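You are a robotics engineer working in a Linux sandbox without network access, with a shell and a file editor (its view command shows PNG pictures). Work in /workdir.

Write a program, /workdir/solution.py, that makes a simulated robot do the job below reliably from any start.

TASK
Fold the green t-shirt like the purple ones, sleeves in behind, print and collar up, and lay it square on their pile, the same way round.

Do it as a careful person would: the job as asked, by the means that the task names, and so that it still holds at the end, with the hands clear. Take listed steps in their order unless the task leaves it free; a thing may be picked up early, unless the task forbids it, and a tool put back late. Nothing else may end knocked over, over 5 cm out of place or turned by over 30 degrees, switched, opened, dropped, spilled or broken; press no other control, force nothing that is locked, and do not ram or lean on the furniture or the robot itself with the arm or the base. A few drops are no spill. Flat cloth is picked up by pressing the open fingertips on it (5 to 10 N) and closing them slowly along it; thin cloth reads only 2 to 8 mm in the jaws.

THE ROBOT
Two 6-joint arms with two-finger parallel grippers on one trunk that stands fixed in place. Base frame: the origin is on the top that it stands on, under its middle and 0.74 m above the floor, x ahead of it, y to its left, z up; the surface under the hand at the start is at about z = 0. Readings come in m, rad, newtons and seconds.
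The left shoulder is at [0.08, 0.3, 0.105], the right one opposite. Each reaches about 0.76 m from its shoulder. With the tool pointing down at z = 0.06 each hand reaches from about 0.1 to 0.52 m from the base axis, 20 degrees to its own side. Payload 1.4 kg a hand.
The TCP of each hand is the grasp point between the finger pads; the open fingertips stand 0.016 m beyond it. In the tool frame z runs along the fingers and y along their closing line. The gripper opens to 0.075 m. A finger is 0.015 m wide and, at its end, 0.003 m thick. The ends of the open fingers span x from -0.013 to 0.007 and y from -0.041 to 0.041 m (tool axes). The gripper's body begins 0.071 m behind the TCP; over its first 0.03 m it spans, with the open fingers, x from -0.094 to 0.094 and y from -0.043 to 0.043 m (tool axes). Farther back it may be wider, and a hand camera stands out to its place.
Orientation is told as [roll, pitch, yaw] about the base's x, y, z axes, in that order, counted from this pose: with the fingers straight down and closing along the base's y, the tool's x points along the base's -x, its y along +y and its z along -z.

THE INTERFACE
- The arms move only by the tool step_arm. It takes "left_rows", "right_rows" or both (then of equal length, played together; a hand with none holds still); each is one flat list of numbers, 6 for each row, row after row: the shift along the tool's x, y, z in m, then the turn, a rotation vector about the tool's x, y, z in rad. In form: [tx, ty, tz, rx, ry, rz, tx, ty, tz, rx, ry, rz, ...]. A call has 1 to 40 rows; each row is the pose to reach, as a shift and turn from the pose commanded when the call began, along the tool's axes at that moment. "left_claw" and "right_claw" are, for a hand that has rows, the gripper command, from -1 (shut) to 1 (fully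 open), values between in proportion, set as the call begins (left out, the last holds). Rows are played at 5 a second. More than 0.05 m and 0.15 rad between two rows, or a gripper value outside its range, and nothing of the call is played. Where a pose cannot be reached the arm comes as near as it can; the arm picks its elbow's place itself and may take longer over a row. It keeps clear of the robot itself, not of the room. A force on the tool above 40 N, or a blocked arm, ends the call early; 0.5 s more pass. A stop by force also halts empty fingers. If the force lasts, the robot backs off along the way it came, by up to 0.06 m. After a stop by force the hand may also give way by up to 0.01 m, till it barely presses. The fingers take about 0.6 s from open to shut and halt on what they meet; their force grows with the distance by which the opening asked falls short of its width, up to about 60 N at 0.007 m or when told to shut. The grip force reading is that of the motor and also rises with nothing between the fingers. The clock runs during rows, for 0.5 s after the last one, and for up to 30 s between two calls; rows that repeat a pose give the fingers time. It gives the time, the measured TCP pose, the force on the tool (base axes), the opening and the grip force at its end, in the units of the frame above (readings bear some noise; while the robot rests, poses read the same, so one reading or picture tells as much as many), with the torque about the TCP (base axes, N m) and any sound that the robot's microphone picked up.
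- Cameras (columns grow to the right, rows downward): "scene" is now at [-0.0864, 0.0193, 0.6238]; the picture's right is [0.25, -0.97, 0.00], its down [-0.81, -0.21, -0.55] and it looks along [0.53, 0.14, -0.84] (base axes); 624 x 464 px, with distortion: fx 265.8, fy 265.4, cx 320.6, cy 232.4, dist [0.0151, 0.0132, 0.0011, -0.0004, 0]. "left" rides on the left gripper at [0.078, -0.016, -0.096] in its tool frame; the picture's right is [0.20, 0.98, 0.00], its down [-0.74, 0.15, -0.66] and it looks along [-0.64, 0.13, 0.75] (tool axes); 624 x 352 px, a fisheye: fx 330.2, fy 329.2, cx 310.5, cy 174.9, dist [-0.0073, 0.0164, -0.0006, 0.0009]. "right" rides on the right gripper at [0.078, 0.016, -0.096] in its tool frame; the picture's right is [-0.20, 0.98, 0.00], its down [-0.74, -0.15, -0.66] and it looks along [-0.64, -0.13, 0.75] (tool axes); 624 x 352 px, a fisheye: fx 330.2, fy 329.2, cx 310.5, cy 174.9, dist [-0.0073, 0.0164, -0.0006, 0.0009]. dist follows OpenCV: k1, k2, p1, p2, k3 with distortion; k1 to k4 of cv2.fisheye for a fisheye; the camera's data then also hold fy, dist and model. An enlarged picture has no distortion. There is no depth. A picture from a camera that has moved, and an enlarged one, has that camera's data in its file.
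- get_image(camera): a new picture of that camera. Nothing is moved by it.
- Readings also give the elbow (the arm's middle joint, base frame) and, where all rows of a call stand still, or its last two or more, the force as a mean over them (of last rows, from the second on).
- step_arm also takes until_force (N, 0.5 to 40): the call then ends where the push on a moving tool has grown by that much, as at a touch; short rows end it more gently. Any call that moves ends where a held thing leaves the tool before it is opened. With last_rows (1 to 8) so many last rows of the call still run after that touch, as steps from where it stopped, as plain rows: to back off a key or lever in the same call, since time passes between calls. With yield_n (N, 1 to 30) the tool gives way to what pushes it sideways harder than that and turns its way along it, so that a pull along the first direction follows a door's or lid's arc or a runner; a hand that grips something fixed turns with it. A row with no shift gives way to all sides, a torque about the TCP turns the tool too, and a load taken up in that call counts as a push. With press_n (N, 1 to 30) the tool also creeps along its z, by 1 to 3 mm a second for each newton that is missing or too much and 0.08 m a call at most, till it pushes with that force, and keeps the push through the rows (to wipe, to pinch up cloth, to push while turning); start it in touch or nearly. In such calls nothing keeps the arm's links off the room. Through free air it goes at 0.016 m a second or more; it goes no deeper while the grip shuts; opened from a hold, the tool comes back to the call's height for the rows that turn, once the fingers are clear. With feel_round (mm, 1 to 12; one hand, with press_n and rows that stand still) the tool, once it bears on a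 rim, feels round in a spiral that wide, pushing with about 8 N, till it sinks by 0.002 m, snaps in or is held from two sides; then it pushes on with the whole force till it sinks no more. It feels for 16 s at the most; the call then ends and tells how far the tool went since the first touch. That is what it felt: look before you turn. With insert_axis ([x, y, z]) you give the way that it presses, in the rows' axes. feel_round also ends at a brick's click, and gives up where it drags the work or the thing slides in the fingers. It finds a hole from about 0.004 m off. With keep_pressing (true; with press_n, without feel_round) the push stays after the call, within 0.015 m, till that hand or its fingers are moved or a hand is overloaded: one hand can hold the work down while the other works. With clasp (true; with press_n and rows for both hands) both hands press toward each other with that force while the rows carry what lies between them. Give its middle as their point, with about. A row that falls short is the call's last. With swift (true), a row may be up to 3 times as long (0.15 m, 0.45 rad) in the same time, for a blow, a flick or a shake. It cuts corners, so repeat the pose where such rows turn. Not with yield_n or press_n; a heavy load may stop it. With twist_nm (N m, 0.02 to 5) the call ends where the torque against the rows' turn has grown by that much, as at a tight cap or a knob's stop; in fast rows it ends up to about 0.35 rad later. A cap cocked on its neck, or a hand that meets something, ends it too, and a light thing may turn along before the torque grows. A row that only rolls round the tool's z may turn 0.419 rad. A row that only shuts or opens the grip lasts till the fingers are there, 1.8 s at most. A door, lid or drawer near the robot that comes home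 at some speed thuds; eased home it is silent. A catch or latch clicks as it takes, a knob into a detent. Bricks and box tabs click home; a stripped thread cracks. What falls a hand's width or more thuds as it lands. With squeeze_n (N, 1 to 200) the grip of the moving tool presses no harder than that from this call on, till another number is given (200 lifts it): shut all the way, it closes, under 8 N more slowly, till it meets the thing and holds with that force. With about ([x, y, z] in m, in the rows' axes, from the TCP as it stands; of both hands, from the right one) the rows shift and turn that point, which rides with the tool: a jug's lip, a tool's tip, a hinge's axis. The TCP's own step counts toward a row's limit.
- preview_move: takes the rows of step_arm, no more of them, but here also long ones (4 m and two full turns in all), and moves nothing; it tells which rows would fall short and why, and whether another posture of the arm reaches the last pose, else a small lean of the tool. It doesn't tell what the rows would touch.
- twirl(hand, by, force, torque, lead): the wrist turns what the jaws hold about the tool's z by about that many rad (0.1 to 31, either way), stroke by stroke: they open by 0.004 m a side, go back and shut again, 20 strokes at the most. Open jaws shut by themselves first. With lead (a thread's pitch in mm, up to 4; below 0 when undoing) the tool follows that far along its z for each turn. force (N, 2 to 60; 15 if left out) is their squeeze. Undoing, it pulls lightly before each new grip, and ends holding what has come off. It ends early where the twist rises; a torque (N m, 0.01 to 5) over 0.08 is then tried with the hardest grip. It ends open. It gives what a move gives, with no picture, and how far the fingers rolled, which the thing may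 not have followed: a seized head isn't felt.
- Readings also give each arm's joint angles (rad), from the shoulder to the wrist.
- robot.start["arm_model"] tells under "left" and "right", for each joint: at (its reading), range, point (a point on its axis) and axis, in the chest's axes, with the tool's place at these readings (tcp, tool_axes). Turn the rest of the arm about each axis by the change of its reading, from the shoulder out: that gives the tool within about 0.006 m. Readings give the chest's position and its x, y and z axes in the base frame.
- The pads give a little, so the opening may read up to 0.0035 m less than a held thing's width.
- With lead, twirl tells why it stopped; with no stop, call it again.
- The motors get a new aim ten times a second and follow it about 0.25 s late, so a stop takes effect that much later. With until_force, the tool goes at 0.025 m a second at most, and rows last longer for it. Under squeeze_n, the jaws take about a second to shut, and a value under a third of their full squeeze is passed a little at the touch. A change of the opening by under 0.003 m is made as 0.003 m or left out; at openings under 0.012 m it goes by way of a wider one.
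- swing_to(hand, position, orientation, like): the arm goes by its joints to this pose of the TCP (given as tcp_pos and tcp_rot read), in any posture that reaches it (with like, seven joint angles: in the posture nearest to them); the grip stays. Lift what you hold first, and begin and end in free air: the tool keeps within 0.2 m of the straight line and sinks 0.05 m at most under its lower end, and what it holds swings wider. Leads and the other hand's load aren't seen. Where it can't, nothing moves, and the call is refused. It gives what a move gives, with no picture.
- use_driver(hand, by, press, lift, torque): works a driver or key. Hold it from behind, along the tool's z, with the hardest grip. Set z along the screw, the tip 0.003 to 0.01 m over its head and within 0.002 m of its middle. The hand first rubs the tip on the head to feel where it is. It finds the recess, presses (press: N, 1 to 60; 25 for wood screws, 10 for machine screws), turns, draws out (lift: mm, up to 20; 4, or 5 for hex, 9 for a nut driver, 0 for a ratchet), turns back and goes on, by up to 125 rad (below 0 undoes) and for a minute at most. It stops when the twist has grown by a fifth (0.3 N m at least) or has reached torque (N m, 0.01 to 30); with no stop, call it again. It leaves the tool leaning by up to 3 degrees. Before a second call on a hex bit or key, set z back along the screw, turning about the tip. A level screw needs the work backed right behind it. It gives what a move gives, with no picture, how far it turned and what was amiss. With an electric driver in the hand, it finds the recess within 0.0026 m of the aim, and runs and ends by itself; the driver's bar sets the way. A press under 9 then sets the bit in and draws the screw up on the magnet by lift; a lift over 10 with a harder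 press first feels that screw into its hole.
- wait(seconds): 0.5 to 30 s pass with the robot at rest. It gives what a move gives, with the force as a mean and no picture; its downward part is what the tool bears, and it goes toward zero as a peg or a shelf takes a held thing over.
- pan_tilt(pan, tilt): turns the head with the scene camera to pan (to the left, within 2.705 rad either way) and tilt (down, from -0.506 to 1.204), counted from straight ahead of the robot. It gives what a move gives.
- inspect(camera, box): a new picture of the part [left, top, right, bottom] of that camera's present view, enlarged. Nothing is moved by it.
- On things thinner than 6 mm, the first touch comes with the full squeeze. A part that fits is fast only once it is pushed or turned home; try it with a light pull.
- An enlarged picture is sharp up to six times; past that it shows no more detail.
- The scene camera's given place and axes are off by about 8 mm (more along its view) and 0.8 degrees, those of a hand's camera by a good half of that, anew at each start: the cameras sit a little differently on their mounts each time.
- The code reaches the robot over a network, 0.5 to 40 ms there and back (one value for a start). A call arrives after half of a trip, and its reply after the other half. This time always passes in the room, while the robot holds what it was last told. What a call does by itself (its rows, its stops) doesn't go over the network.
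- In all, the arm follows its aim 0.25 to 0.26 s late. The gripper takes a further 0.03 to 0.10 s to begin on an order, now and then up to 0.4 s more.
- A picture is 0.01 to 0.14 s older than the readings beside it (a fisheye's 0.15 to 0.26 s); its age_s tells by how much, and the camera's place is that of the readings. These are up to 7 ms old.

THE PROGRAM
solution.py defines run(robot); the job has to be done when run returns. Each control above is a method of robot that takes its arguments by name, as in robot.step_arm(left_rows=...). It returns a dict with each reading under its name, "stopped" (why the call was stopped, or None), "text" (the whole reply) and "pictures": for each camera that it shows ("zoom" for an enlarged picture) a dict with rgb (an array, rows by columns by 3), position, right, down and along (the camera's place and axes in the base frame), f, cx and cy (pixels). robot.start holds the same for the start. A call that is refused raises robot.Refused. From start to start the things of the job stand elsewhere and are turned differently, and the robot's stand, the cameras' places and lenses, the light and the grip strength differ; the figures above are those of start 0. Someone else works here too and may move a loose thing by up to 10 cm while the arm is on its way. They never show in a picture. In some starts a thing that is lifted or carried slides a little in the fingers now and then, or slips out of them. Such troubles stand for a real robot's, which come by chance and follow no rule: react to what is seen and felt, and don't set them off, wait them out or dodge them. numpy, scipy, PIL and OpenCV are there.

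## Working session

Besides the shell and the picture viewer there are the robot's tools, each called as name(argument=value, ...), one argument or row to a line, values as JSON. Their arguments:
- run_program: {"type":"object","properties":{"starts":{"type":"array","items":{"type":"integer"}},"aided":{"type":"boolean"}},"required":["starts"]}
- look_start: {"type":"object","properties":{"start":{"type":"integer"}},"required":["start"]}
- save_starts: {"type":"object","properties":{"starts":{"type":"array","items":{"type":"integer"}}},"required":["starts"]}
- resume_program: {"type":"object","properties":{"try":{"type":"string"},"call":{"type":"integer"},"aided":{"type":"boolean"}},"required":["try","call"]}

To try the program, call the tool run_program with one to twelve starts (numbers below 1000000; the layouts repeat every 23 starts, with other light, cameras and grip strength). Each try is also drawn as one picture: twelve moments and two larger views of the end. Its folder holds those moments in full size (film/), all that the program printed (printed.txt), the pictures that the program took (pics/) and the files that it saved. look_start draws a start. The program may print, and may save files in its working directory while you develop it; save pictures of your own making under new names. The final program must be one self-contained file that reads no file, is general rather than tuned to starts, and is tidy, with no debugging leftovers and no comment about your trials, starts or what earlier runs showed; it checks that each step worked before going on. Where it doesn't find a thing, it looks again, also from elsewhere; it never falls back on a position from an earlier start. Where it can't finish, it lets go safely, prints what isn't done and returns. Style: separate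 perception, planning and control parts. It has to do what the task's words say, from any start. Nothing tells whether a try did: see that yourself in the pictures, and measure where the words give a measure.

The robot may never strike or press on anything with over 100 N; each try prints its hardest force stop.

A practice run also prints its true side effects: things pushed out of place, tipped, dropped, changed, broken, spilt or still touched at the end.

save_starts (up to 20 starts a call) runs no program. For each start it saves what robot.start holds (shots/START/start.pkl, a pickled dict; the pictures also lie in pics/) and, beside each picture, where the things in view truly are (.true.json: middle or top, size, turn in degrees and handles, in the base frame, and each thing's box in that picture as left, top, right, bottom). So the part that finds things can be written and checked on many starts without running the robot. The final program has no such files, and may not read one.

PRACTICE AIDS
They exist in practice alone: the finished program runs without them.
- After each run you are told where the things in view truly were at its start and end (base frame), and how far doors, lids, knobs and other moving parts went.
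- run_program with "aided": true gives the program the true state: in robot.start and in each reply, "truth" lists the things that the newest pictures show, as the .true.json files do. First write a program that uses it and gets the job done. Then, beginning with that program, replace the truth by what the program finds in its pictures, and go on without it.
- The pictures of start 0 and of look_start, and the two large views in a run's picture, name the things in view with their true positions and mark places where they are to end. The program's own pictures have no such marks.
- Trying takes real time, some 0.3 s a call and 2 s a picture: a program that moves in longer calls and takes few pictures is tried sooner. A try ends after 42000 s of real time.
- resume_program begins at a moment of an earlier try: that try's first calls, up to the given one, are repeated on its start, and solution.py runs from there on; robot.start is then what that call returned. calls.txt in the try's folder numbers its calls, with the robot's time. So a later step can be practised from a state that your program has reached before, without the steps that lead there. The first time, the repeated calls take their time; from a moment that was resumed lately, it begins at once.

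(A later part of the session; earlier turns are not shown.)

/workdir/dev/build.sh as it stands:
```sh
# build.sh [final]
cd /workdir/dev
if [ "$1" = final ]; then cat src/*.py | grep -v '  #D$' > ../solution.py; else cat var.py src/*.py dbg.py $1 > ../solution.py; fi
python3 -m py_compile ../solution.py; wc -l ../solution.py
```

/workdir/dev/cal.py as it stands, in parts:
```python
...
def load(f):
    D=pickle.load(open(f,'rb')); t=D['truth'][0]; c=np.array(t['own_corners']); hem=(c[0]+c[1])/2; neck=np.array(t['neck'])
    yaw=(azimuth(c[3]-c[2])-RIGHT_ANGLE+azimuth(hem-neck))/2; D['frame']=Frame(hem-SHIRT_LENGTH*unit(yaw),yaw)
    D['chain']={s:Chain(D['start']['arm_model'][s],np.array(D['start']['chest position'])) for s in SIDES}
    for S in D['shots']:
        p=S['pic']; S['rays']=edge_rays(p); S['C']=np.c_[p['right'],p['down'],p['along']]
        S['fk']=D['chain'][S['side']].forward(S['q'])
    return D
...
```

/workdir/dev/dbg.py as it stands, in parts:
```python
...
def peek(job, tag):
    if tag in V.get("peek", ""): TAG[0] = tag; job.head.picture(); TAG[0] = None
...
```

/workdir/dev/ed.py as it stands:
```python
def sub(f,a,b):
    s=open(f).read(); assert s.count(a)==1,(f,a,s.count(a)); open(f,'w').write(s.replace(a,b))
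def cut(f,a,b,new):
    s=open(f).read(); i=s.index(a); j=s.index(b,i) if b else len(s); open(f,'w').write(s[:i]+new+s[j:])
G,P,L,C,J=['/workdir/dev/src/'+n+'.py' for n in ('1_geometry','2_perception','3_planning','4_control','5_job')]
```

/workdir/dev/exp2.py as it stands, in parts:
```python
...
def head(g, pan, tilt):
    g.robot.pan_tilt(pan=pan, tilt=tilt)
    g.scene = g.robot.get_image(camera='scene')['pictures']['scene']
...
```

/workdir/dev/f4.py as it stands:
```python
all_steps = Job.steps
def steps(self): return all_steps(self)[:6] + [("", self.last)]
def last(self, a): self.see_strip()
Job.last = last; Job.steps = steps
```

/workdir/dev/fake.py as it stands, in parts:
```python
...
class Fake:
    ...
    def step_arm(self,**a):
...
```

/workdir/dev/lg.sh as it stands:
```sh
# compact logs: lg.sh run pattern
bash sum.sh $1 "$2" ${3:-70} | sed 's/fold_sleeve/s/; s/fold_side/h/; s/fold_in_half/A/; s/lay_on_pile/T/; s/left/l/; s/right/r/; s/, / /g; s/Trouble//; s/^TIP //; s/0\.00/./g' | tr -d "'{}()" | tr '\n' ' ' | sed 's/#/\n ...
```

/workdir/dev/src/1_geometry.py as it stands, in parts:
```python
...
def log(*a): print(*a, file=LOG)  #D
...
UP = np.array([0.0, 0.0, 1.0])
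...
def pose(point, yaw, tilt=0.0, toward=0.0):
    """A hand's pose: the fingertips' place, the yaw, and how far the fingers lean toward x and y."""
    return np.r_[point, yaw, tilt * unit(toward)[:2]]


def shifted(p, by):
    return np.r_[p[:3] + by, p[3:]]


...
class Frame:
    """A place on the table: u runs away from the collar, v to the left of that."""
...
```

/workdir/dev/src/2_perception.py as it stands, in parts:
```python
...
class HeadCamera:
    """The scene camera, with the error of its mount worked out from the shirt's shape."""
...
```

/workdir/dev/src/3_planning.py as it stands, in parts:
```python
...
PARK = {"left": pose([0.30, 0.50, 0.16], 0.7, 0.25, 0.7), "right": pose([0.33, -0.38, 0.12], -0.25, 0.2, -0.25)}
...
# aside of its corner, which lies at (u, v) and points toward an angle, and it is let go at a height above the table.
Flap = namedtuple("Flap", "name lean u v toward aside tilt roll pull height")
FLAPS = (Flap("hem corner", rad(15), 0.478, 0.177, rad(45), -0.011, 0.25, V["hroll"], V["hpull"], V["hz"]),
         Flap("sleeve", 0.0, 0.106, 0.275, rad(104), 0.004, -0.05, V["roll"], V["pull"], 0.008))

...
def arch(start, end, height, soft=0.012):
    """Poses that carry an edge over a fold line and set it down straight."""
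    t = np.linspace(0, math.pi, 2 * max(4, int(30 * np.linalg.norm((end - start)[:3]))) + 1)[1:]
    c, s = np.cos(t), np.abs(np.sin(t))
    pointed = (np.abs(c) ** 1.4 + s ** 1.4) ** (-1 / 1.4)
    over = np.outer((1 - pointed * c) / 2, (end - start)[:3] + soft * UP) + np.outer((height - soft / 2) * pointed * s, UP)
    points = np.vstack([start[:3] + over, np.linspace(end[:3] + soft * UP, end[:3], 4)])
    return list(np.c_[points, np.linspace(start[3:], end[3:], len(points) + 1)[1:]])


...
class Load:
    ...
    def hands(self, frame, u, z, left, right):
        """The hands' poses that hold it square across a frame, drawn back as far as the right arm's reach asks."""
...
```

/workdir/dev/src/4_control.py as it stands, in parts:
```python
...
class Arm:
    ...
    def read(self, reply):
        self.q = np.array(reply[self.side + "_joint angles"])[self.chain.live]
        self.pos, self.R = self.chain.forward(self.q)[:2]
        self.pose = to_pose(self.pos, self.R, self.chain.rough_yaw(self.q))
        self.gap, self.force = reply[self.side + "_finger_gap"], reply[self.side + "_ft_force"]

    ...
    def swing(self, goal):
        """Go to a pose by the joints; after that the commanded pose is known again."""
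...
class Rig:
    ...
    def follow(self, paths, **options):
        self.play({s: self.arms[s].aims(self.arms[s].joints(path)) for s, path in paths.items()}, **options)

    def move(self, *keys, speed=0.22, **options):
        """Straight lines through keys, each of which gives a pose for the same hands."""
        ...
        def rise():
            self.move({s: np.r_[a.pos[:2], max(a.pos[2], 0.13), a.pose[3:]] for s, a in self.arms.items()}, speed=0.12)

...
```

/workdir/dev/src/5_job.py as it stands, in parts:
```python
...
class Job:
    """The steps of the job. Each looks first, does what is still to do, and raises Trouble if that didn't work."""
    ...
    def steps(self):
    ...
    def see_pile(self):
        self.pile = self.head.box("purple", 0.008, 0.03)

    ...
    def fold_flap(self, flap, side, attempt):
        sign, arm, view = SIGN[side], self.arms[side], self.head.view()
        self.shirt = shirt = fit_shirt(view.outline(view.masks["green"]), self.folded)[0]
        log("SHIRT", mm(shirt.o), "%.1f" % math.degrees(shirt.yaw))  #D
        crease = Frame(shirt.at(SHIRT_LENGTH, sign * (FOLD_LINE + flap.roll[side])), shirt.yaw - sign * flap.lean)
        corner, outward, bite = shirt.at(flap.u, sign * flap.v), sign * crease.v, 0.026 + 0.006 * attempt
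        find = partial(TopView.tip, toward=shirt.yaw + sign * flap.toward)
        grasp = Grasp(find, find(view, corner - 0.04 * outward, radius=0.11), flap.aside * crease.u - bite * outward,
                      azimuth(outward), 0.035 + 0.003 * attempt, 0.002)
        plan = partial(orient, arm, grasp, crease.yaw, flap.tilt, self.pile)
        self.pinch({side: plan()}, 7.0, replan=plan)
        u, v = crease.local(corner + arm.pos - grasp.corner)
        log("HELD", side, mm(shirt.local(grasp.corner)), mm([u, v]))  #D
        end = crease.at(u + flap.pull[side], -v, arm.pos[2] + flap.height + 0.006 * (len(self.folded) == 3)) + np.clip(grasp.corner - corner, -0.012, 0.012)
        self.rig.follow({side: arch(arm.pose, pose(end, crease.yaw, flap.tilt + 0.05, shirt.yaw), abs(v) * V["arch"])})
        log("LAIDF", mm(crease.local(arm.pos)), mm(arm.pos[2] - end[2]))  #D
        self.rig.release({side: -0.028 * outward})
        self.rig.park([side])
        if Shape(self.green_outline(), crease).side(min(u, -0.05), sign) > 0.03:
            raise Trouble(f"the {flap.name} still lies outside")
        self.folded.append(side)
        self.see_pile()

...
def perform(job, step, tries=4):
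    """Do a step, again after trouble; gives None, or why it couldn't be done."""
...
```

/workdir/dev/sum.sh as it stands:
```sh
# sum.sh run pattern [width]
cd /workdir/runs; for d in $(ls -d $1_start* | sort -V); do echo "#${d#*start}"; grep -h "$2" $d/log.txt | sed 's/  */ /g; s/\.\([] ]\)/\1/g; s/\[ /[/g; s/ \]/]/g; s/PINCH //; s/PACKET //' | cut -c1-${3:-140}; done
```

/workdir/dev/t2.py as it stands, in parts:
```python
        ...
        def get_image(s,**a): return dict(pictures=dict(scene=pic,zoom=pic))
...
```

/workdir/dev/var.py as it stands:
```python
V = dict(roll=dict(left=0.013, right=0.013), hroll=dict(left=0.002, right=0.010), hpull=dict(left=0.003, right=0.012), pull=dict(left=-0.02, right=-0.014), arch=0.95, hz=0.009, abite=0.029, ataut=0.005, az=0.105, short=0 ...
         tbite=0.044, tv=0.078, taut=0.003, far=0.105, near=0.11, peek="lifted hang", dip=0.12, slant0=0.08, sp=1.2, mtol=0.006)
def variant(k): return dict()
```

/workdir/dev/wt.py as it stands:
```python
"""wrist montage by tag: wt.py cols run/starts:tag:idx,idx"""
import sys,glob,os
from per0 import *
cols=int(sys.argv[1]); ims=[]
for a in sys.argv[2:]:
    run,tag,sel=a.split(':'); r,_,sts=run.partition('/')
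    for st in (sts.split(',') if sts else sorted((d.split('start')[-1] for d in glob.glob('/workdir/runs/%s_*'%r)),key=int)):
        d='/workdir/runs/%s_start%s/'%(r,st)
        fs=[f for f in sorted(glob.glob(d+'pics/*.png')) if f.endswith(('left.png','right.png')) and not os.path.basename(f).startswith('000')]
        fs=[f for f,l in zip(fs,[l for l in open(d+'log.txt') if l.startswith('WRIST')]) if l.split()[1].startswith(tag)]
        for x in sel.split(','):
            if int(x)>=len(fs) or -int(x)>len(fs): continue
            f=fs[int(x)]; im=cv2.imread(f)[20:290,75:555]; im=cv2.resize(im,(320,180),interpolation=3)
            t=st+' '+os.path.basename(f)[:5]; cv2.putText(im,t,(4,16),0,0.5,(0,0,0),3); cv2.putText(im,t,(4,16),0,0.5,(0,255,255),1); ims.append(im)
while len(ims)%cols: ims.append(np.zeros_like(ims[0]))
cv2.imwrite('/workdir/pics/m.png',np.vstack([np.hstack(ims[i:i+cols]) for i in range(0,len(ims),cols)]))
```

```bash
cd /workdir; cat > solution.py <<'E'
def run(robot):
    def show(t, r): print(t, r["right_tcp_pos"], r["right_ft_force"], r["right_wrist_torque"], r["right_finger_gap"], r["right_joint angles"])
    show("start", robot.start)
    show("wait", robot.wait(seconds=1))
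    robot.get_image(camera="right"); robot.get_image(camera="left")
    for n in (20, 8):
        show(n, robot.step_arm(right_rows=[0.0] * 18, right_claw=-1, squeeze_n=n))
    show("open", robot.step_arm(right_rows=[0.0] * 18, right_claw=-0.5))
E
```

```text
(no output)
```

resume_program(
  try="044_start1009",
  call=136,
  aided=true,
)

```text
start 1009: the program ran to its end; ended at 164 s after 6 calls; force stops 0; side effects: night tee is still touched; picture: runs/045_start1009/film.png
truly, at the start (base frame, m): green t-shirt middle [0.31, 0.035, 0.002], its own corners (two of the hem, then the upper outer ends) [[0.59, 0.184, 0.002], [0.545, -0.178, 0.003], [0.15, -0.221, 0.003], [0.218, 0.323, 0.003]], the middle of its top edge [0.088, 0.063, 0.002], 100% lying open; folded purple t-shirt middle [0.431, 0.41, 0.031], turned 80.0 degrees; folded purple t-shirt middle [0.424, 0.405, 0.01], turned 77.0 degrees
truly, at the end (base frame, m): green t-shirt middle [0.366, 0.033, 0.019], its own corners (two of the hem, then the upper outer ends) [[0.531, 0.037, 0.01], [0.532, -0.041, 0.018], [0.333, 0.079, 0.044], [0.302, 0.035, 0.012]], the middle of its top edge [0.371, 0.05, 0.028], 36% lying open; folded purple t-shirt middle [0.431, 0.41, 0.031], turned 80.0 degrees; folded purple t-shirt middle [0.424, 0.405, 0.01], turned 77.0 degrees
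start [0.2728, -0.0447, 0.1348] [-13.8, 2.7, 1.2] [0.1, 0.3, 0.14] 0.0022 [0.585, 0.26, 0.0, 1.597, 1.182, 1.011, 0.185]
wait [0.3224, -0.0553, 0.1251] [-8.3, -0.4, -0.2] [0.06, 0.25, -0.01] 0.0022 [0.546, 0.26, 0.0, 1.581, 1.059, 1.164, 0.18]
20 [0.3248, -0.0576, 0.1239] [-6.7, -1.5, -1.3] [-0.01, 0.16, -0.08] 0.0028 [0.543, 0.262, 0.0, 1.581, 1.058, 1.176, 0.176]
8 [0.3256, -0.0581, 0.1236] [-7.6, -1.4, -1.6] [-0.03, 0.16, -0.06] 0.0035 [0.541, 0.262, 0.0, 1.581, 1.056, 1.178, 0.176]
open [0.3249, -0.0575, 0.1241] [0.1, -0.1, -0.4] [0.0, 0.02, -0.01] 0.0185 [0.541, 0.26, 0.0, 1.581, 1.056, 1.175, 0.176]
```

```bash
cd /workdir/dev; bash build.sh; cat > dr.py <<'E'
import sys,glob,re,numpy as np
for r in sys.argv[1:]:
  for f in sorted(glob.glob('/workdir/runs/%s*/log.txt'%r)):
    out=[];n=0
    for l in open(f):
        if l.startswith('BOX purple'): x,y,a=map(float,re.findall(r'-?[\d.]+',l)[:3]); a=np.radians(a); M=np.array([[np.cos(a),np.sin(a)],[-np.sin(a),np.cos(a)]])
        if l.startswith('BOX green') and not out: g=re.findall(r'-?[\d.]+',l)[3:5]
        if l.startswith('SPAN'): sp=l[5:].strip()
        if l.startswith('  lay_on_pile drape'):
            n+=1
            if n in(2,3): out.append(' '.join('%s%s'%(s,np.r_[M@(np.array(eval(p))[:2]-(x,y)),eval(p)[2],eval(F)[2]].round().astype(int).tolist()) for s,p,F in re.findall(r'\| (\w) \[(.*?)\] F \[(.*?)\]',l)))
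        if l.startswith('DRAPED') and n==3: out.append(l[l.index('ends'):l.index('mid')])
    if out: print(f.split('start')[1][:-8],'x'.join(g),sp,*out)
E
python3 dr.py 042 043 044 | tr -d ','
```

```text
1188 ../solution.py
28 229x212 [-78 0 80] l[101 80 196 3] r[105 -85 211 0] l[-76 76 64 3] r[-82 -81 67 3] ends [119 129 136] 
32 227x221 [-79 1 82] l[102 82 194 3] r[102 -84 217 1] l[-75 79 63 3] r[-87 -84 64 3] ends [115 127 134] 
45 227x214 [-77 1 81] l[93 80 190 4] r[67 -87 206 3] l[-70 81 65 4] r[-83 -81 66 3] ends [111 110 114] 
48 230x203 [-83 -1 83] l[103 83 196 3] r[102 -83 193 1] l[-81 79 62 4] r[-93 -88 69 4] ends [115 113 119] 
1000 229x207 [-79 -3 82] l[101 80 188 4] r[104 -87 184 1] l[-78 81 64 3] r[-91 -88 68 3] ends [117 116 119] 
1001 233x206 [-80 -3 82] l[102 81 195 4] r[86 -81 213 -1] l[-80 76 65 3] r[-91 -86 64 4] ends [111 107 108] 
1002 227x219 [-80 -7 78] l[103 71 194 3] r[100 -86 215 -4] l[-72 69 65 4] r[-85 -89 61 2] ends [119 120 123] 
1005 230x207 [-82 0 76] l[103 73 199 4] r[105 -81 220 -2] l[-77 71 65 4] r[-90 -79 63 3] ends [121 115 117] 
1002 229x205 [-82 2 77] l[100 80 197 4] r[101 -78 228 1] l[-76 79 65 4] r[-90 -78 62 4] ends [119 124 138] 
1003 231x210 [-80 -3 78] l[101 74 189 4] r[105 -81 185 2] l[-77 72 66 3] r[-91 -85 67 5] ends [117 128 132] 
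1004 227x213 [-77 4 74] l[73 62 197 4] r[53 -88 214 1] l[-72 78 63 5] r[-86 -72 72 2] ends [113 104 102] 
1007 231x206 [-83 -6 79] l[103 71 201 4] r[100 -88 218 -1] l[-81 73 62 4] r[-91 -87 61 3] ends [114 112 120] 
1009 241x203 [-74 5 80] l[103 84 197 4] r[102 -81 224 3] l[-79 84 61 4] r[-91 -81 72 3] ends [135 120 104] 
1012 229x202 [-80 0 82] l[88 70 194 5] r[69 -95 210 -1] l[-77 77 63 3] r[-87 -85 64 2] ends [124 124 124] 
```

```bash
cd /workdir/dev; cat res.py; grep -n "inspect" ../runs/044_start1004/calls.txt | tail -12 | tr '\n' ';'
```

```text
def run(robot):
    import pickle
    if "arm_model" not in robot.start: robot.start["arm_model"] = pickle.load(open("/workdir/shots/3/start.pkl", "rb"))["arm_model"]
    job = Job(robot)
    try:
        for s in SIDES: job.arms[s].swing(shifted(PARK[s], 0.02 * UP))
        job.head = HeadCamera(robot, 0.1); job.head.area = np.array([(0.05, 0.7), (-0.35, 0.62)]); job.see_pile()
        experiment(job)
    except Exception as e: log(traceback.format_exc()); print("ERR", repr(e)[:120])
152:152 186.3 s inspect;161:161 202.1 s inspect;162:162 202.2 s inspect;163:163 202.3 s inspect;164:164 202.4 s inspect;191:191 236.6 s inspect;194:194 236.7 s inspect;197:197 240.8 s inspect;198:198 240.8 s inspect;202:202 250.7 s inspect;207:207 261.0 s inspect;212:212 270.8 s inspect;
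```

save_starts(
  starts=[1004,1003],
)

```text
shots/1004: start.pkl, pics/000_scene.true.json, pics/000_right.true.json, pics/000_left.true.json
shots/1003: start.pkl, pics/000_scene.true.json, pics/000_right.true.json, pics/000_left.true.json
```

```bash
cd /workdir/dev; cat > res.py <<'E'
def run(robot):
    import pickle
    now = robot.start; lines = open("/workdir/runs/%s/log.txt" % RES).read().split("\n")
    robot.start = pickle.load(open("/workdir/shots/%s/start.pkl" % RES.split("start")[1], "rb"))
    job = Job(robot)
    try:
        for s, (a, c) in eval([l for l in lines if l.startswith("ERRS")][-1][5:]).items():
            job.arms[s].chain.error, job.hands[s].error = np.array(a), np.array(c)
            job.arms[s].swing(shifted(PARK[s], 0.02 * UP))
        job.head = HeadCamera(robot, 0.1); job.head.area = np.array([(0.0, 0.7), (-0.35, 0.65)])
        job.head.error = np.array(eval([l for l in lines if l.startswith("EYE")][-1][4:])); job.see_pile()
        for _, step in job.steps()[FROM:]:
            if perform(job, step): break
    except Exception as e: log(traceback.format_exc()); print("ERR", repr(e)[:120])
E
cat > x1.py <<'E'
RES, FROM = "044_start1004", -2
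old_drape = Job.drape
def drape(self, load):
    f = Frame(np.array([0.41, 0.0]), 0.0); h = load.half
    for t in (0.0, 0.005, 0.01, 0.016):
        load.half = h + t
        self.rig.move(load.hands(f, 0, 0.27, (0.6, 0.25), (0.6, 0.55)), speed=0.05); peek(self, "hang")
    for t in (0.0, 0.007):
        load.half = h + t
        self.rig.move(load.hands(f, 0, 0.27, (1.2, 0.3), (1.2, 0.85)), speed=0.05); peek(self, "hang")
    old_drape(self, load)
Job.drape = drape
E
bash build.sh "res.py x1.py"
```

```text
1214 ../solution.py
```

resume_program(
  try="044_start1004",
  call=161,
  aided=true,
)

```text
start 1004: the program ran to its end; ended at 282 s after 67 calls; force stops 0; side effects: none; picture: runs/047_start1004/film.png
truly, at the start (base frame, m): green t-shirt middle [0.317, 0.042, 0.002], its own corners (two of the hem, then the upper outer ends) [[0.59, 0.204, 0.002], [0.562, -0.16, 0.003], [0.169, -0.222, 0.003], [0.211, 0.326, 0.003]], the middle of its top edge [0.094, 0.059, 0.002], 100% lying open; folded purple t-shirt middle [0.465, 0.418, 0.031], turned 78.0 degrees; folded purple t-shirt middle [0.458, 0.413, 0.01], turned 75.0 degrees
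truly, at the end (base frame, m): green t-shirt middle [0.462, 0.415, 0.055], its own corners (two of the hem, then the upper outer ends) [[0.364, 0.419, 0.063], [0.391, 0.468, 0.052], [0.436, 0.394, 0.047], [0.493, 0.368, 0.05]], the middle of its top edge [0.348, 0.436, 0.058], 27% lying open; folded purple t-shirt middle [0.462, 0.417, 0.031], turned 78.0 degrees; folded purple t-shirt middle [0.455, 0.412, 0.01], turned 75.0 degrees
```

```bash
cd /workdir/dev; grep "drape t=\|^DRAPED\|^RESULT\|^SPAN\|Error" ../runs/046*/log.txt | cut -c1-150 | sed 's/lay_on_pile drape//' | awk 'NR<8 || !/t=/'; python3 zv.py 7 185 0.15 "046:hang#0@0.42,0,0.17;hang#1@0.42,0,0.17;hang#2@0.42,0,0.17;hang#3@0.42,0,0.17;hang#4@0.42,0,0.17;hang#5@0.42,0,0.17;hang#6@0.42,0,0.17"
```

```text
grep: ../runs/046*/log.txt: No such file or directory
Traceback (most recent call last):
  File "/workdir/dev/zv.py", line 21, in <module>
    cv2.imwrite('/workdir/pics/m.png',np.vstack([np.hstack(ims[i:i+cols]) for i in range(0,len(ims),cols)]))
                                      ~~~~~~~~~^^^^^^^^^^^^^^^^^^^^^^^^^^^^^^^^^^^^^^^^^^^^^^^^^^^^^^^^^^^^
ValueError: need at least one array to concatenate
```

View /workdir/pics/m.png

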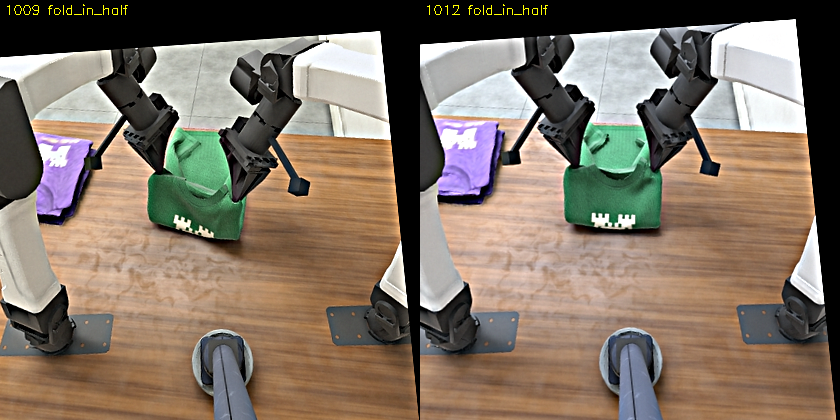

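```bash
cd /workdir/dev; grep "drape t=\|^DRAPED\|^RESULT\|^SPAN\|Error" ../runs/047*/log.txt | cut -c1-150 | sed 's/lay_on_pile drape//' | awk 'NR<8 || !/t=/'; python3 ov.py 1 047 168; cp ../pics/m.png /tmp/a.png; python3 zv.py 6 185 0.15 "047:hang#1@0.42,0,0.17;hang#2@0.42,0,0.17;hang#3@0.42,0,0.17;hang#4@0.42,0,0.17;hang#5@0.42,0,0.17;hang#6@0.42,0,0.17"; cat > hs.py <<'E'
import cv2,numpy as np
a,b=cv2.imread('/workdir/pics/m.png'),cv2.imread('/tmp/a.png'); cv2.imwrite('/workdir/pics/m.png',np.hstack([a,cv2.resize(b,(b.shape[1]*a.shape[0]//b.shape[0],a.shape[0]))]))
E
python3 hs.py
```

```text
SPAN [-80, 1, 78]
   t=239.1  | l [407, 79, 256] F [7.1, -5.7, 8.8] gap 0.0060 | r [407, -81, 268] F [8.0, 3.3, 7.1] gap 0.0041
   t=240.1  | l [408, 84, 257] F [5.7, -7.8, 6.9] gap 0.0060 | r [407, -82, 269] F [5.2, 6.0, 5.8] gap 0.0041
   t=241.0  | l [410, 87, 256] F [4.4, -8.8, 5.0] gap 0.0060 | r [409, -88, 270] F [4.6, 6.1, 5.6] gap 0.0041
   t=242.0  | l [408, 90, 258] F [5.0, -9.7, 7.6] gap 0.0060 | r [406, -87, 273] F [5.3, 7.6, 6.9] gap 0.0041
   t=243.7  | l [406, 80, 248] F [5.0, -6.1, 3.6] gap 0.0060 | r [404, -81, 257] F [4.6, 4.9, 4.1] gap 0.0041
   t=244.9  | l [408, 85, 260] F [2.8, -8.8, 3.5] gap 0.0060 | r [406, -83, 269] F [4.2, 5.7, 3.7] gap 0.0041
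DRAPED slant 80 ends [111, 112, 109] mid [-8, -7, -4] hands -2
DRAPED slant 33 ends [108, 107, 111] mid [-4, -3, 2] hands -1
RESULT [-2, 0] -1.0 [224, 225] off 10 out 9
```

View /workdir/pics/m.png

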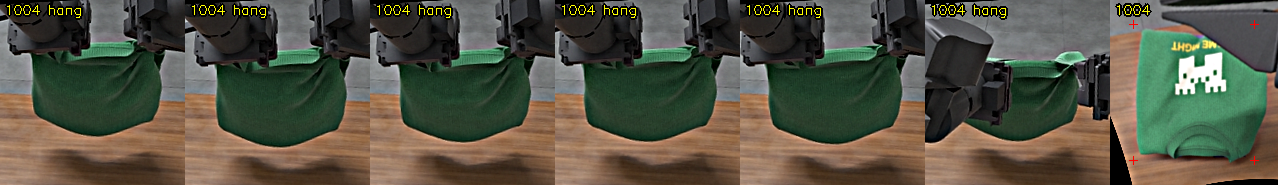

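```bash
cd /workdir/dev; python3 tv.py 7 0.006 0.24,0.62,-0.24,0.04 0.65 "044/1003,1004:fold_flap#3" "043/1002,1005:fold_flap#3" "044/1002,1009,1012:fold_flap#3" "044/1003,1004:fold_flap#5" "043/1002,1005:fold_flap#5" "044/1002,1009,1012:fold_flap#5"
```

```text
(no output)
```

View /workdir/pics/m.png

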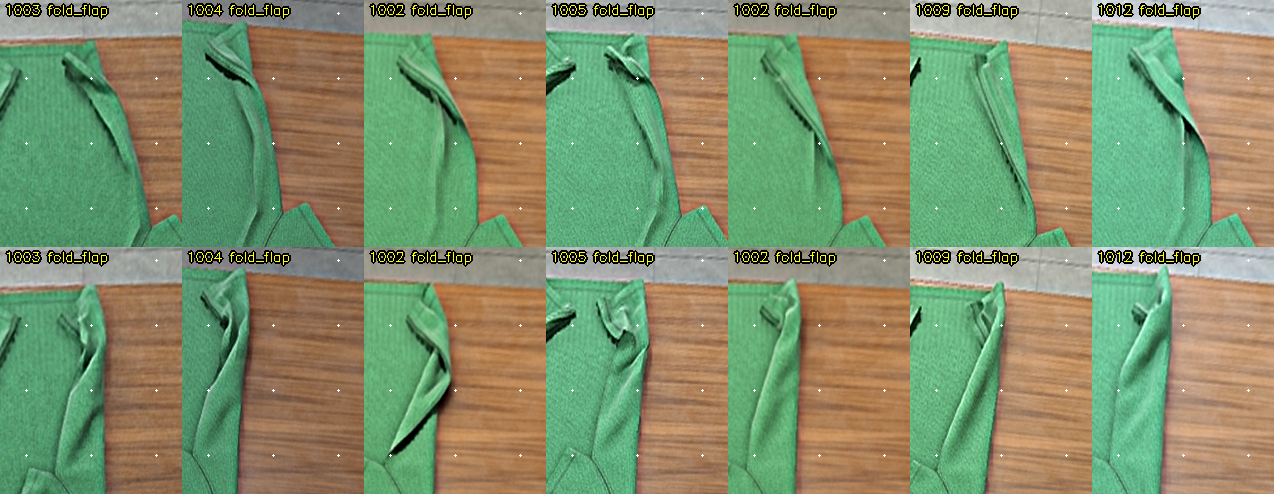

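```bash
cd /workdir/dev; python3 tv.py 8 0.006 0.24,0.62,-0.24,0.04 0.56 "041:fold_flap#3" "042:fold_flap#3" "041:fold_flap#5" "042:fold_flap#5"; bash lg.sh 044 "^HELD r\|^LAIDF" 120 | cut -c1-60
```

```text
#1002 HELD r [483 -176] [-45 -45] LAIDF [-31 45] 0 LAIDF [-3
#1003 HELD r [485 -175] [-44 -44] LAIDF [-28 46] -1 LAIDF [-
#1004 HELD r [480 -178] [-43 -45] LAIDF [-26 46] 3 LAIDF [-3
#1007 HELD r [483 -176] [-42 -49] LAIDF [-27 48] 1 LAIDF [-3
#1009 HELD r [481 -177] [-41 -48] LAIDF [-29 46] 1 LAIDF [-3
#1012 HELD r [481 -177] [-39 -45] LAIDF [-28 41] -2 LAIDF [-
```

View /workdir/pics/m.png

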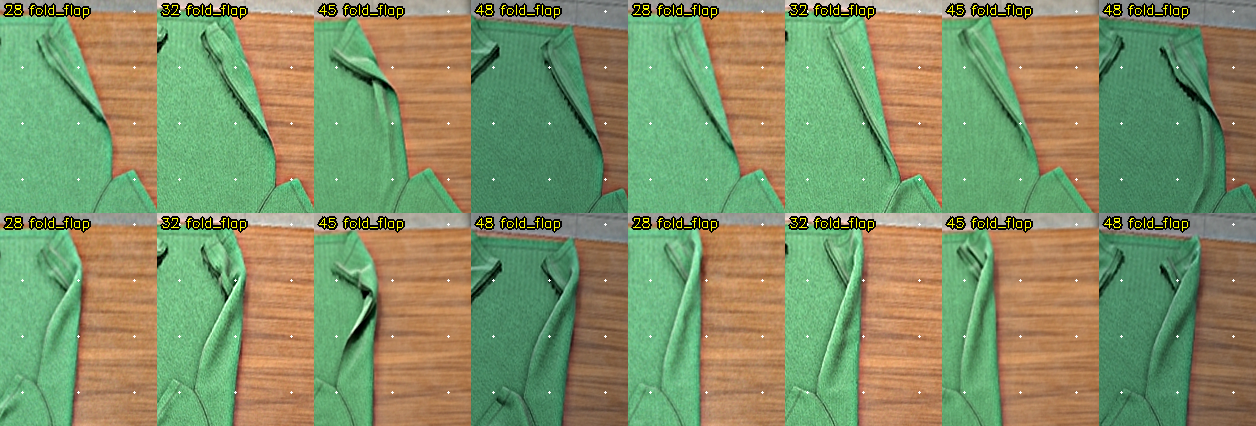

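```bash
cd /workdir/dev; python3 - <<'E'
from ed import *
sub(L,'tilt roll pull height")','tilt lift roll pull height")')
sub(L,'V["hroll"],','V["hlift"], V["hroll"],')
sub(L,' V["roll"],',' 0.0, V["roll"],')
sub(L,"2 * max(4, int(30","2 * max(6, int(30")
sub(J,'''        self.rig.follow({side: arch(arm.pose, pose(end''','''        rise = list(np.linspace(arm.pose, shifted(arm.pose, flap.lift * (UP - 0.1 * outward)), 3)[1:])
        self.rig.follow({side: rise + arch(rise[-1], pose(end''')
s=open('var.py').read().replace("arch=0.95,","arch=0.95, hlift=0.032,").replace(" taut=0.003"," taut=0.006"); open('var.py','w').write(s)
E
bash build.sh f4.py
```

```text
1193 ../solution.py
```

run_program(
  starts=[1002,1003,1004,1005,1007,1012],
  aided=true,
)

```text
start 1002: the program ran to its end; ended at 136 s after 121 calls; force stops 0; side effects: none; picture: runs/048_start1002/film.png
truly, at the start (base frame, m): green t-shirt middle [0.308, 0.03, 0.002], its own corners (two of the hem, then the upper outer ends) [[0.578, 0.198, 0.002], [0.557, -0.167, 0.003], [0.166, -0.237, 0.003], [0.197, 0.311, 0.003]], the middle of its top edge [0.084, 0.043, 0.002], 100% lying open; folded purple t-shirt middle [0.431, 0.39, 0.031], turned 88.0 degrees; folded purple t-shirt middle [0.425, 0.384, 0.01], turned 86.0 degrees
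truly, at the end (base frame, m): green t-shirt middle [0.319, 0.024, 0.007], its own corners (two of the hem, then the upper outer ends) [[0.53, 0.043, 0.009], [0.533, -0.036, 0.017], [0.201, 0.086, 0.012], [0.188, -0.022, 0.019]], the middle of its top edge [0.102, 0.034, 0.002], 53% lying open; folded purple t-shirt middle [0.431, 0.39, 0.031], turned 88.0 degrees; folded purple t-shirt middle [0.425, 0.384, 0.01], turned 86.0 degrees
The green shirt lies folded on the pile.

start 1003: the program ran to its end; ended at 134 s after 140 calls; force stops 0; side effects: none; picture: runs/048_start1003/film.png
truly, at the start (base frame, m): green t-shirt middle [0.299, -0.026, 0.002], its own corners (two of the hem, then the upper outer ends) [[0.553, 0.164, 0.002], [0.564, -0.201, 0.003], [0.18, -0.304, 0.003], [0.164, 0.245, 0.003]], the middle of its top edge [0.075, -0.033, 0.002], 100% lying open; folded purple t-shirt middle [0.387, 0.357, 0.031], turned 102.0 degrees; folded purple t-shirt middle [0.383, 0.35, 0.01], turned 99.0 degrees
truly, at the end (base frame, m): green t-shirt middle [0.312, -0.038, 0.008], its own corners (two of the hem, then the upper outer ends) [[0.524, 0.007, 0.013], [0.527, -0.071, 0.019], [0.184, 0.018, 0.01], [0.19, -0.104, 0.018]], the middle of its top edge [0.095, -0.047, 0.002], 50% lying open; folded purple t-shirt middle [0.387, 0.357, 0.031], turned 102.0 degrees; folded purple t-shirt middle [0.383, 0.35, 0.01], turned 99.0 degrees
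The green shirt lies folded on the pile.

start 1004: the program ran to its end; ended at 136 s after 119 calls; force stops 0; side effects: none; picture: runs/048_start1004/film.png
truly, at the start (base frame, m): green t-shirt middle [0.317, 0.042, 0.002], its own corners (two of the hem, then the upper outer ends) [[0.59, 0.204, 0.002], [0.562, -0.16, 0.003], [0.169, -0.222, 0.003], [0.211, 0.326, 0.003]], the middle of its top edge [0.094, 0.059, 0.002], 100% lying open; folded purple t-shirt middle [0.465, 0.418, 0.031], turned 78.0 degrees; folded purple t-shirt middle [0.458, 0.413, 0.01], turned 75.0 degrees
truly, at the end (base frame, m): green t-shirt middle [0.328, 0.035, 0.007], its own corners (two of the hem, then the upper outer ends) [[0.535, 0.045, 0.009], [0.541, -0.01, 0.019], [0.211, 0.104, 0.013], [0.192, -0.009, 0.016]], the middle of its top edge [0.111, 0.044, 0.002], 52% lying open; folded purple t-shirt middle [0.465, 0.418, 0.031], turned 78.0 degrees; folded purple t-shirt middle [0.458, 0.413, 0.01], turned 75.0 degrees
The green shirt lies folded on the pile.

start 1005: the program ran to its end; ended at 135 s after 117 calls; force stops 0; side effects: none; picture: runs/048_start1005/film.png
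truly, at the start (base frame, m): green t-shirt middle [0.317, 0.002, 0.002], its own corners (two of the hem, then the upper outer ends) [[0.586, 0.171, 0.002], [0.567, -0.193, 0.003], [0.176, -0.265, 0.003], [0.205, 0.283, 0.003]], the middle of its top edge [0.094, 0.014, 0.002], 100% lying open; folded purple t-shirt middle [0.467, 0.372, 0.031], turned 82.0 degrees; folded purple t-shirt middle [0.46, 0.367, 0.01], turned 80.0 degrees
truly, at the end (base frame, m): green t-shirt middle [0.333, -0.004, 0.007], its own corners (two of the hem, then the upper outer ends) [[0.552, 0.009, 0.01], [0.534, -0.046, 0.018], [0.215, 0.06, 0.011], [0.207, -0.046, 0.019]], the middle of its top edge [0.118, 0.012, 0.002], 53% lying open; folded purple t-shirt middle [0.467, 0.372, 0.031], turned 82.0 degrees; folded purple t-shirt middle [0.46, 0.367, 0.01], turned 80.0 degrees
The green shirt lies folded on the pile.

start 1007: the program ran to its end; ended at 142 s after 127 calls; force stops 0; side effects: none; picture: runs/048_start1007/film.png
truly, at the start (base frame, m): green t-shirt middle [0.31, 0.05, 0.002], its own corners (two of the hem, then the upper outer ends) [[0.587, 0.204, 0.002], [0.549, -0.159, 0.003], [0.155, -0.21, 0.003], [0.212, 0.336, 0.003]], the middle of its top edge [0.087, 0.073, 0.002], 100% lying open; folded purple t-shirt middle [0.392, 0.434, 0.031], turned 90.0 degrees; folded purple t-shirt middle [0.387, 0.427, 0.01], turned 88.0 degrees
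truly, at the end (base frame, m): green t-shirt middle [0.318, 0.046, 0.008], its own corners (two of the hem, then the upper outer ends) [[0.532, 0.062, 0.011], [0.51, -0.008, 0.012], [0.205, 0.123, 0.012], [0.179, -0.009, 0.014]], the middle of its top edge [0.102, 0.068, 0.002], 51% lying open; folded purple t-shirt middle [0.393, 0.433, 0.031], turned 90.0 degrees; folded purple t-shirt middle [0.387, 0.427, 0.01], turned 88.0 degrees
The green shirt lies folded on the pile.

start 1012: the program ran to its end; ended at 136 s after 117 calls; force stops 0; side effects: none; picture: runs/048_start1012/film.png
truly, at the start (base frame, m): green t-shirt middle [0.311, 0.027, 0.002], its own corners (two of the hem, then the upper outer ends) [[0.586, 0.185, 0.002], [0.554, -0.178, 0.003], [0.16, -0.235, 0.003], [0.209, 0.311, 0.003]], the middle of its top edge [0.088, 0.047, 0.002], 100% lying open; folded purple t-shirt middle [0.46, 0.408, 0.031], turned 89.0 degrees; folded purple t-shirt middle [0.454, 0.401, 0.01], turned 87.0 degrees
truly, at the end (base frame, m): green t-shirt middle [0.323, 0.021, 0.008], its own corners (two of the hem, then the upper outer ends) [[0.539, 0.031, 0.011], [0.535, -0.052, 0.018], [0.21, 0.083, 0.013], [0.195, -0.025, 0.017]], the middle of its top edge [0.107, 0.047, 0.002], 53% lying open; folded purple t-shirt middle [0.46, 0.408, 0.031], turned 89.0 degrees; folded purple t-shirt middle [0.454, 0.401, 0.01], turned 87.0 degrees
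The green shirt lies folded on the pile.
```

```bash
cd /workdir/dev; cat > last.sh <<'E'
ls /workdir/runs | tail -1 | cut -c1-3
E
R=$(bash last.sh); echo $R; python3 tv.py 6 0.006 0.24,0.62,-0.21,0.23 0.48 "$R:fold_flap#3" "$R:last"; bash lg.sh $R "^STRIP last\|^FAIL" 120
```

```text
048

#1002 STRIP last [101 101 101 101 100 100 102 101 104 100 107 96 101 93] 
#1003 STRIP last [98 98 97 98 95 96 98 95 102 93 104 94 105 90] 
#1004 STRIP last [102 101 99 100 97 98 99 98 101 98 103 94 95 92] 
#1005 STRIP last [102 101 101 101 99 100 102 99 107 96 113 93 108 82] 
#1007 STRIP last [96 96 97 97 95 95 95 96 97 95 97 98 100 88] 
#1012 STRIP last [100 101 101 101 99 100 101 99 104 98 107 96 106 92] 
```

View /workdir/pics/m.png

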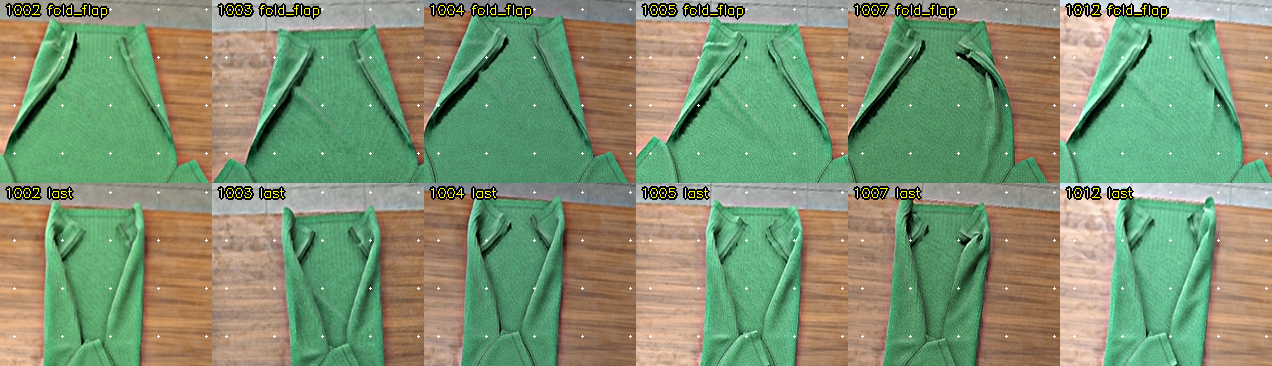

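```bash
cd /workdir/dev; for s in 1007 1004; do awk '/^orient/{p=1} /^LAIDF/{exit} p' ../runs/048_start$s/log.txt | grep -v "^WRIST" | sed 's/fold_flap//' | cut -c1-100; done; python3 wt.py 4 048/1007:fold_flap:0,1 044/1007:fold_flap:0 048/1004:fold_flap:0
```

```text
orient right [545, -135, 3] yaw 10 skew 0.00 tilt 0.24
   approach t=63.2  | r [533, -137, 41] F [8.7, 2.3, 1.7] gap 0.0351
   land t=64.1  | r [540, -138, 15] F [16.0, 5.5, 1.3] gap 0.0351
   land t=65.0  | r [540, -136, 5] F [14.0, 3.3, 1.6] gap 0.0351
   land t=66.0  | r [541, -138, 4] F [12.0, 4.5, 4.5] gap 0.0351
   land t=67.4  | r [539, -138, 1] F [-3.9, -0.7, 7.6] gap 0.0351
TIP  right [0, 1] [2, -7] z -2
   shut t=68.7  | r [536, -126, 1] F [8.8, 1.3, 14.9] gap 0.0026
PINCH  [0.0026] moved [13]
HELD right [482, -177] [-43, -47]
   fold_flap t=73.1  | r [529, -32, 11] F [12.8, 7.4, 3.3] gap 0.0026
orient right [554, -131, 3] yaw 11 skew 0.00 tilt 0.24
   approach t=63.8  | r [548, -130, 50] F [-5.9, -1.5, 1.1] gap 0.0347
   land t=64.7  | r [548, -132, 16] F [17.5, 5.7, 1.9] gap 0.0347
   land t=65.6  | r [549, -132, 5] F [18.4, 5.9, 3.5] gap 0.0347
   land t=66.6  | r [549, -133, 4] F [14.5, 5.6, 6.1] gap 0.0347
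   land t=67.9  | r [548, -132, 3] F [10.3, 4.0, 13.5] gap 0.0347
TIP  right [0, -1] [-2, -6] z -1
   shut t=69.2  | r [544, -123, 3] F [7.8, 0.1, 13.1] gap 0.0031
PINCH  [0.0031] moved [10]
HELD right [480, -177] [-43, -46]
   fold_flap t=73.8  | r [541, -28, 16] F [-6.2, -4.0, 0.2] gap 0.0031
```

View /workdir/shots/10/pics/000_scene.png

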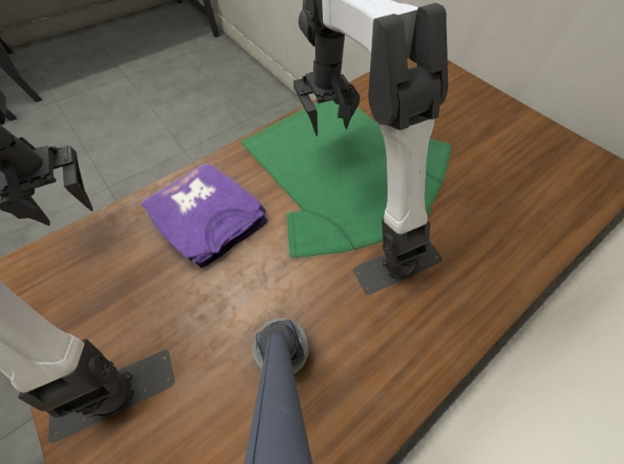

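```bash
cd /workdir; python3 -c "
import pickle
for k in (10,3):
    S=pickle.load(open('shots/%d/start.pkl'%k,'rb')); print({a:S[a] for a in S if 'tcp' in a or 'head' in a}, S['pictures']['scene']['position'])"; ls -d runs/*_start10 runs/*_start33
```

```text
{'left_tcp_pos': [0.3988, 0.2928, 0.1155], 'left_tcp_rot': [-0.017, 0.002, 0.005], 'right_tcp_pos': [0.3998, -0.2921, 0.1222], 'right_tcp_rot': [0.019, 0.007, -0.004], 'head pan, tilt': [-0.426, 1.049]} [-0.0946 -0.0296  0.6194]
{'left_tcp_pos': [0.3995, 0.2925, 0.1156], 'left_tcp_rot': [-0.019, -0.001, 0.009], 'right_tcp_pos': [0.3996, -0.2928, 0.1224], 'right_tcp_rot': [0.018, 0.005, -0.007], 'head pan, tilt': [0.084, 1.061]} [-0.0895  0.0059  0.6185]ls: cannot access 'runs/*_start10': No such file or directory
ls: cannot access 'runs/*_start33': No such file or directory
```

```bash
cd /workdir/dev; python3 ov.py 4 044/1002,1003,1007,1012 315; cp ../pics/m.png /tmp/b.png; python3 zv.py 4 315 0.17 "044/1002:check_result@0.43,0.40,0.05" "044/1003:check_result@0.385,0.37,0.05" "044/1007:check_result@0.39,0.44,0.05" "044/1012:pile@0.46,0.41,0.03"; cat > vs.py <<'E'
import cv2,numpy as np
a,b=cv2.imread('/workdir/pics/m.png'),cv2.imread('/tmp/b.png'); cv2.imwrite('/workdir/pics/m.png',np.vstack([a,cv2.resize(b,(a.shape[1],b.shape[0]*a.shape[1]//b.shape[1]))]))
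E
python3 vs.py
```

```text
(no output)
```

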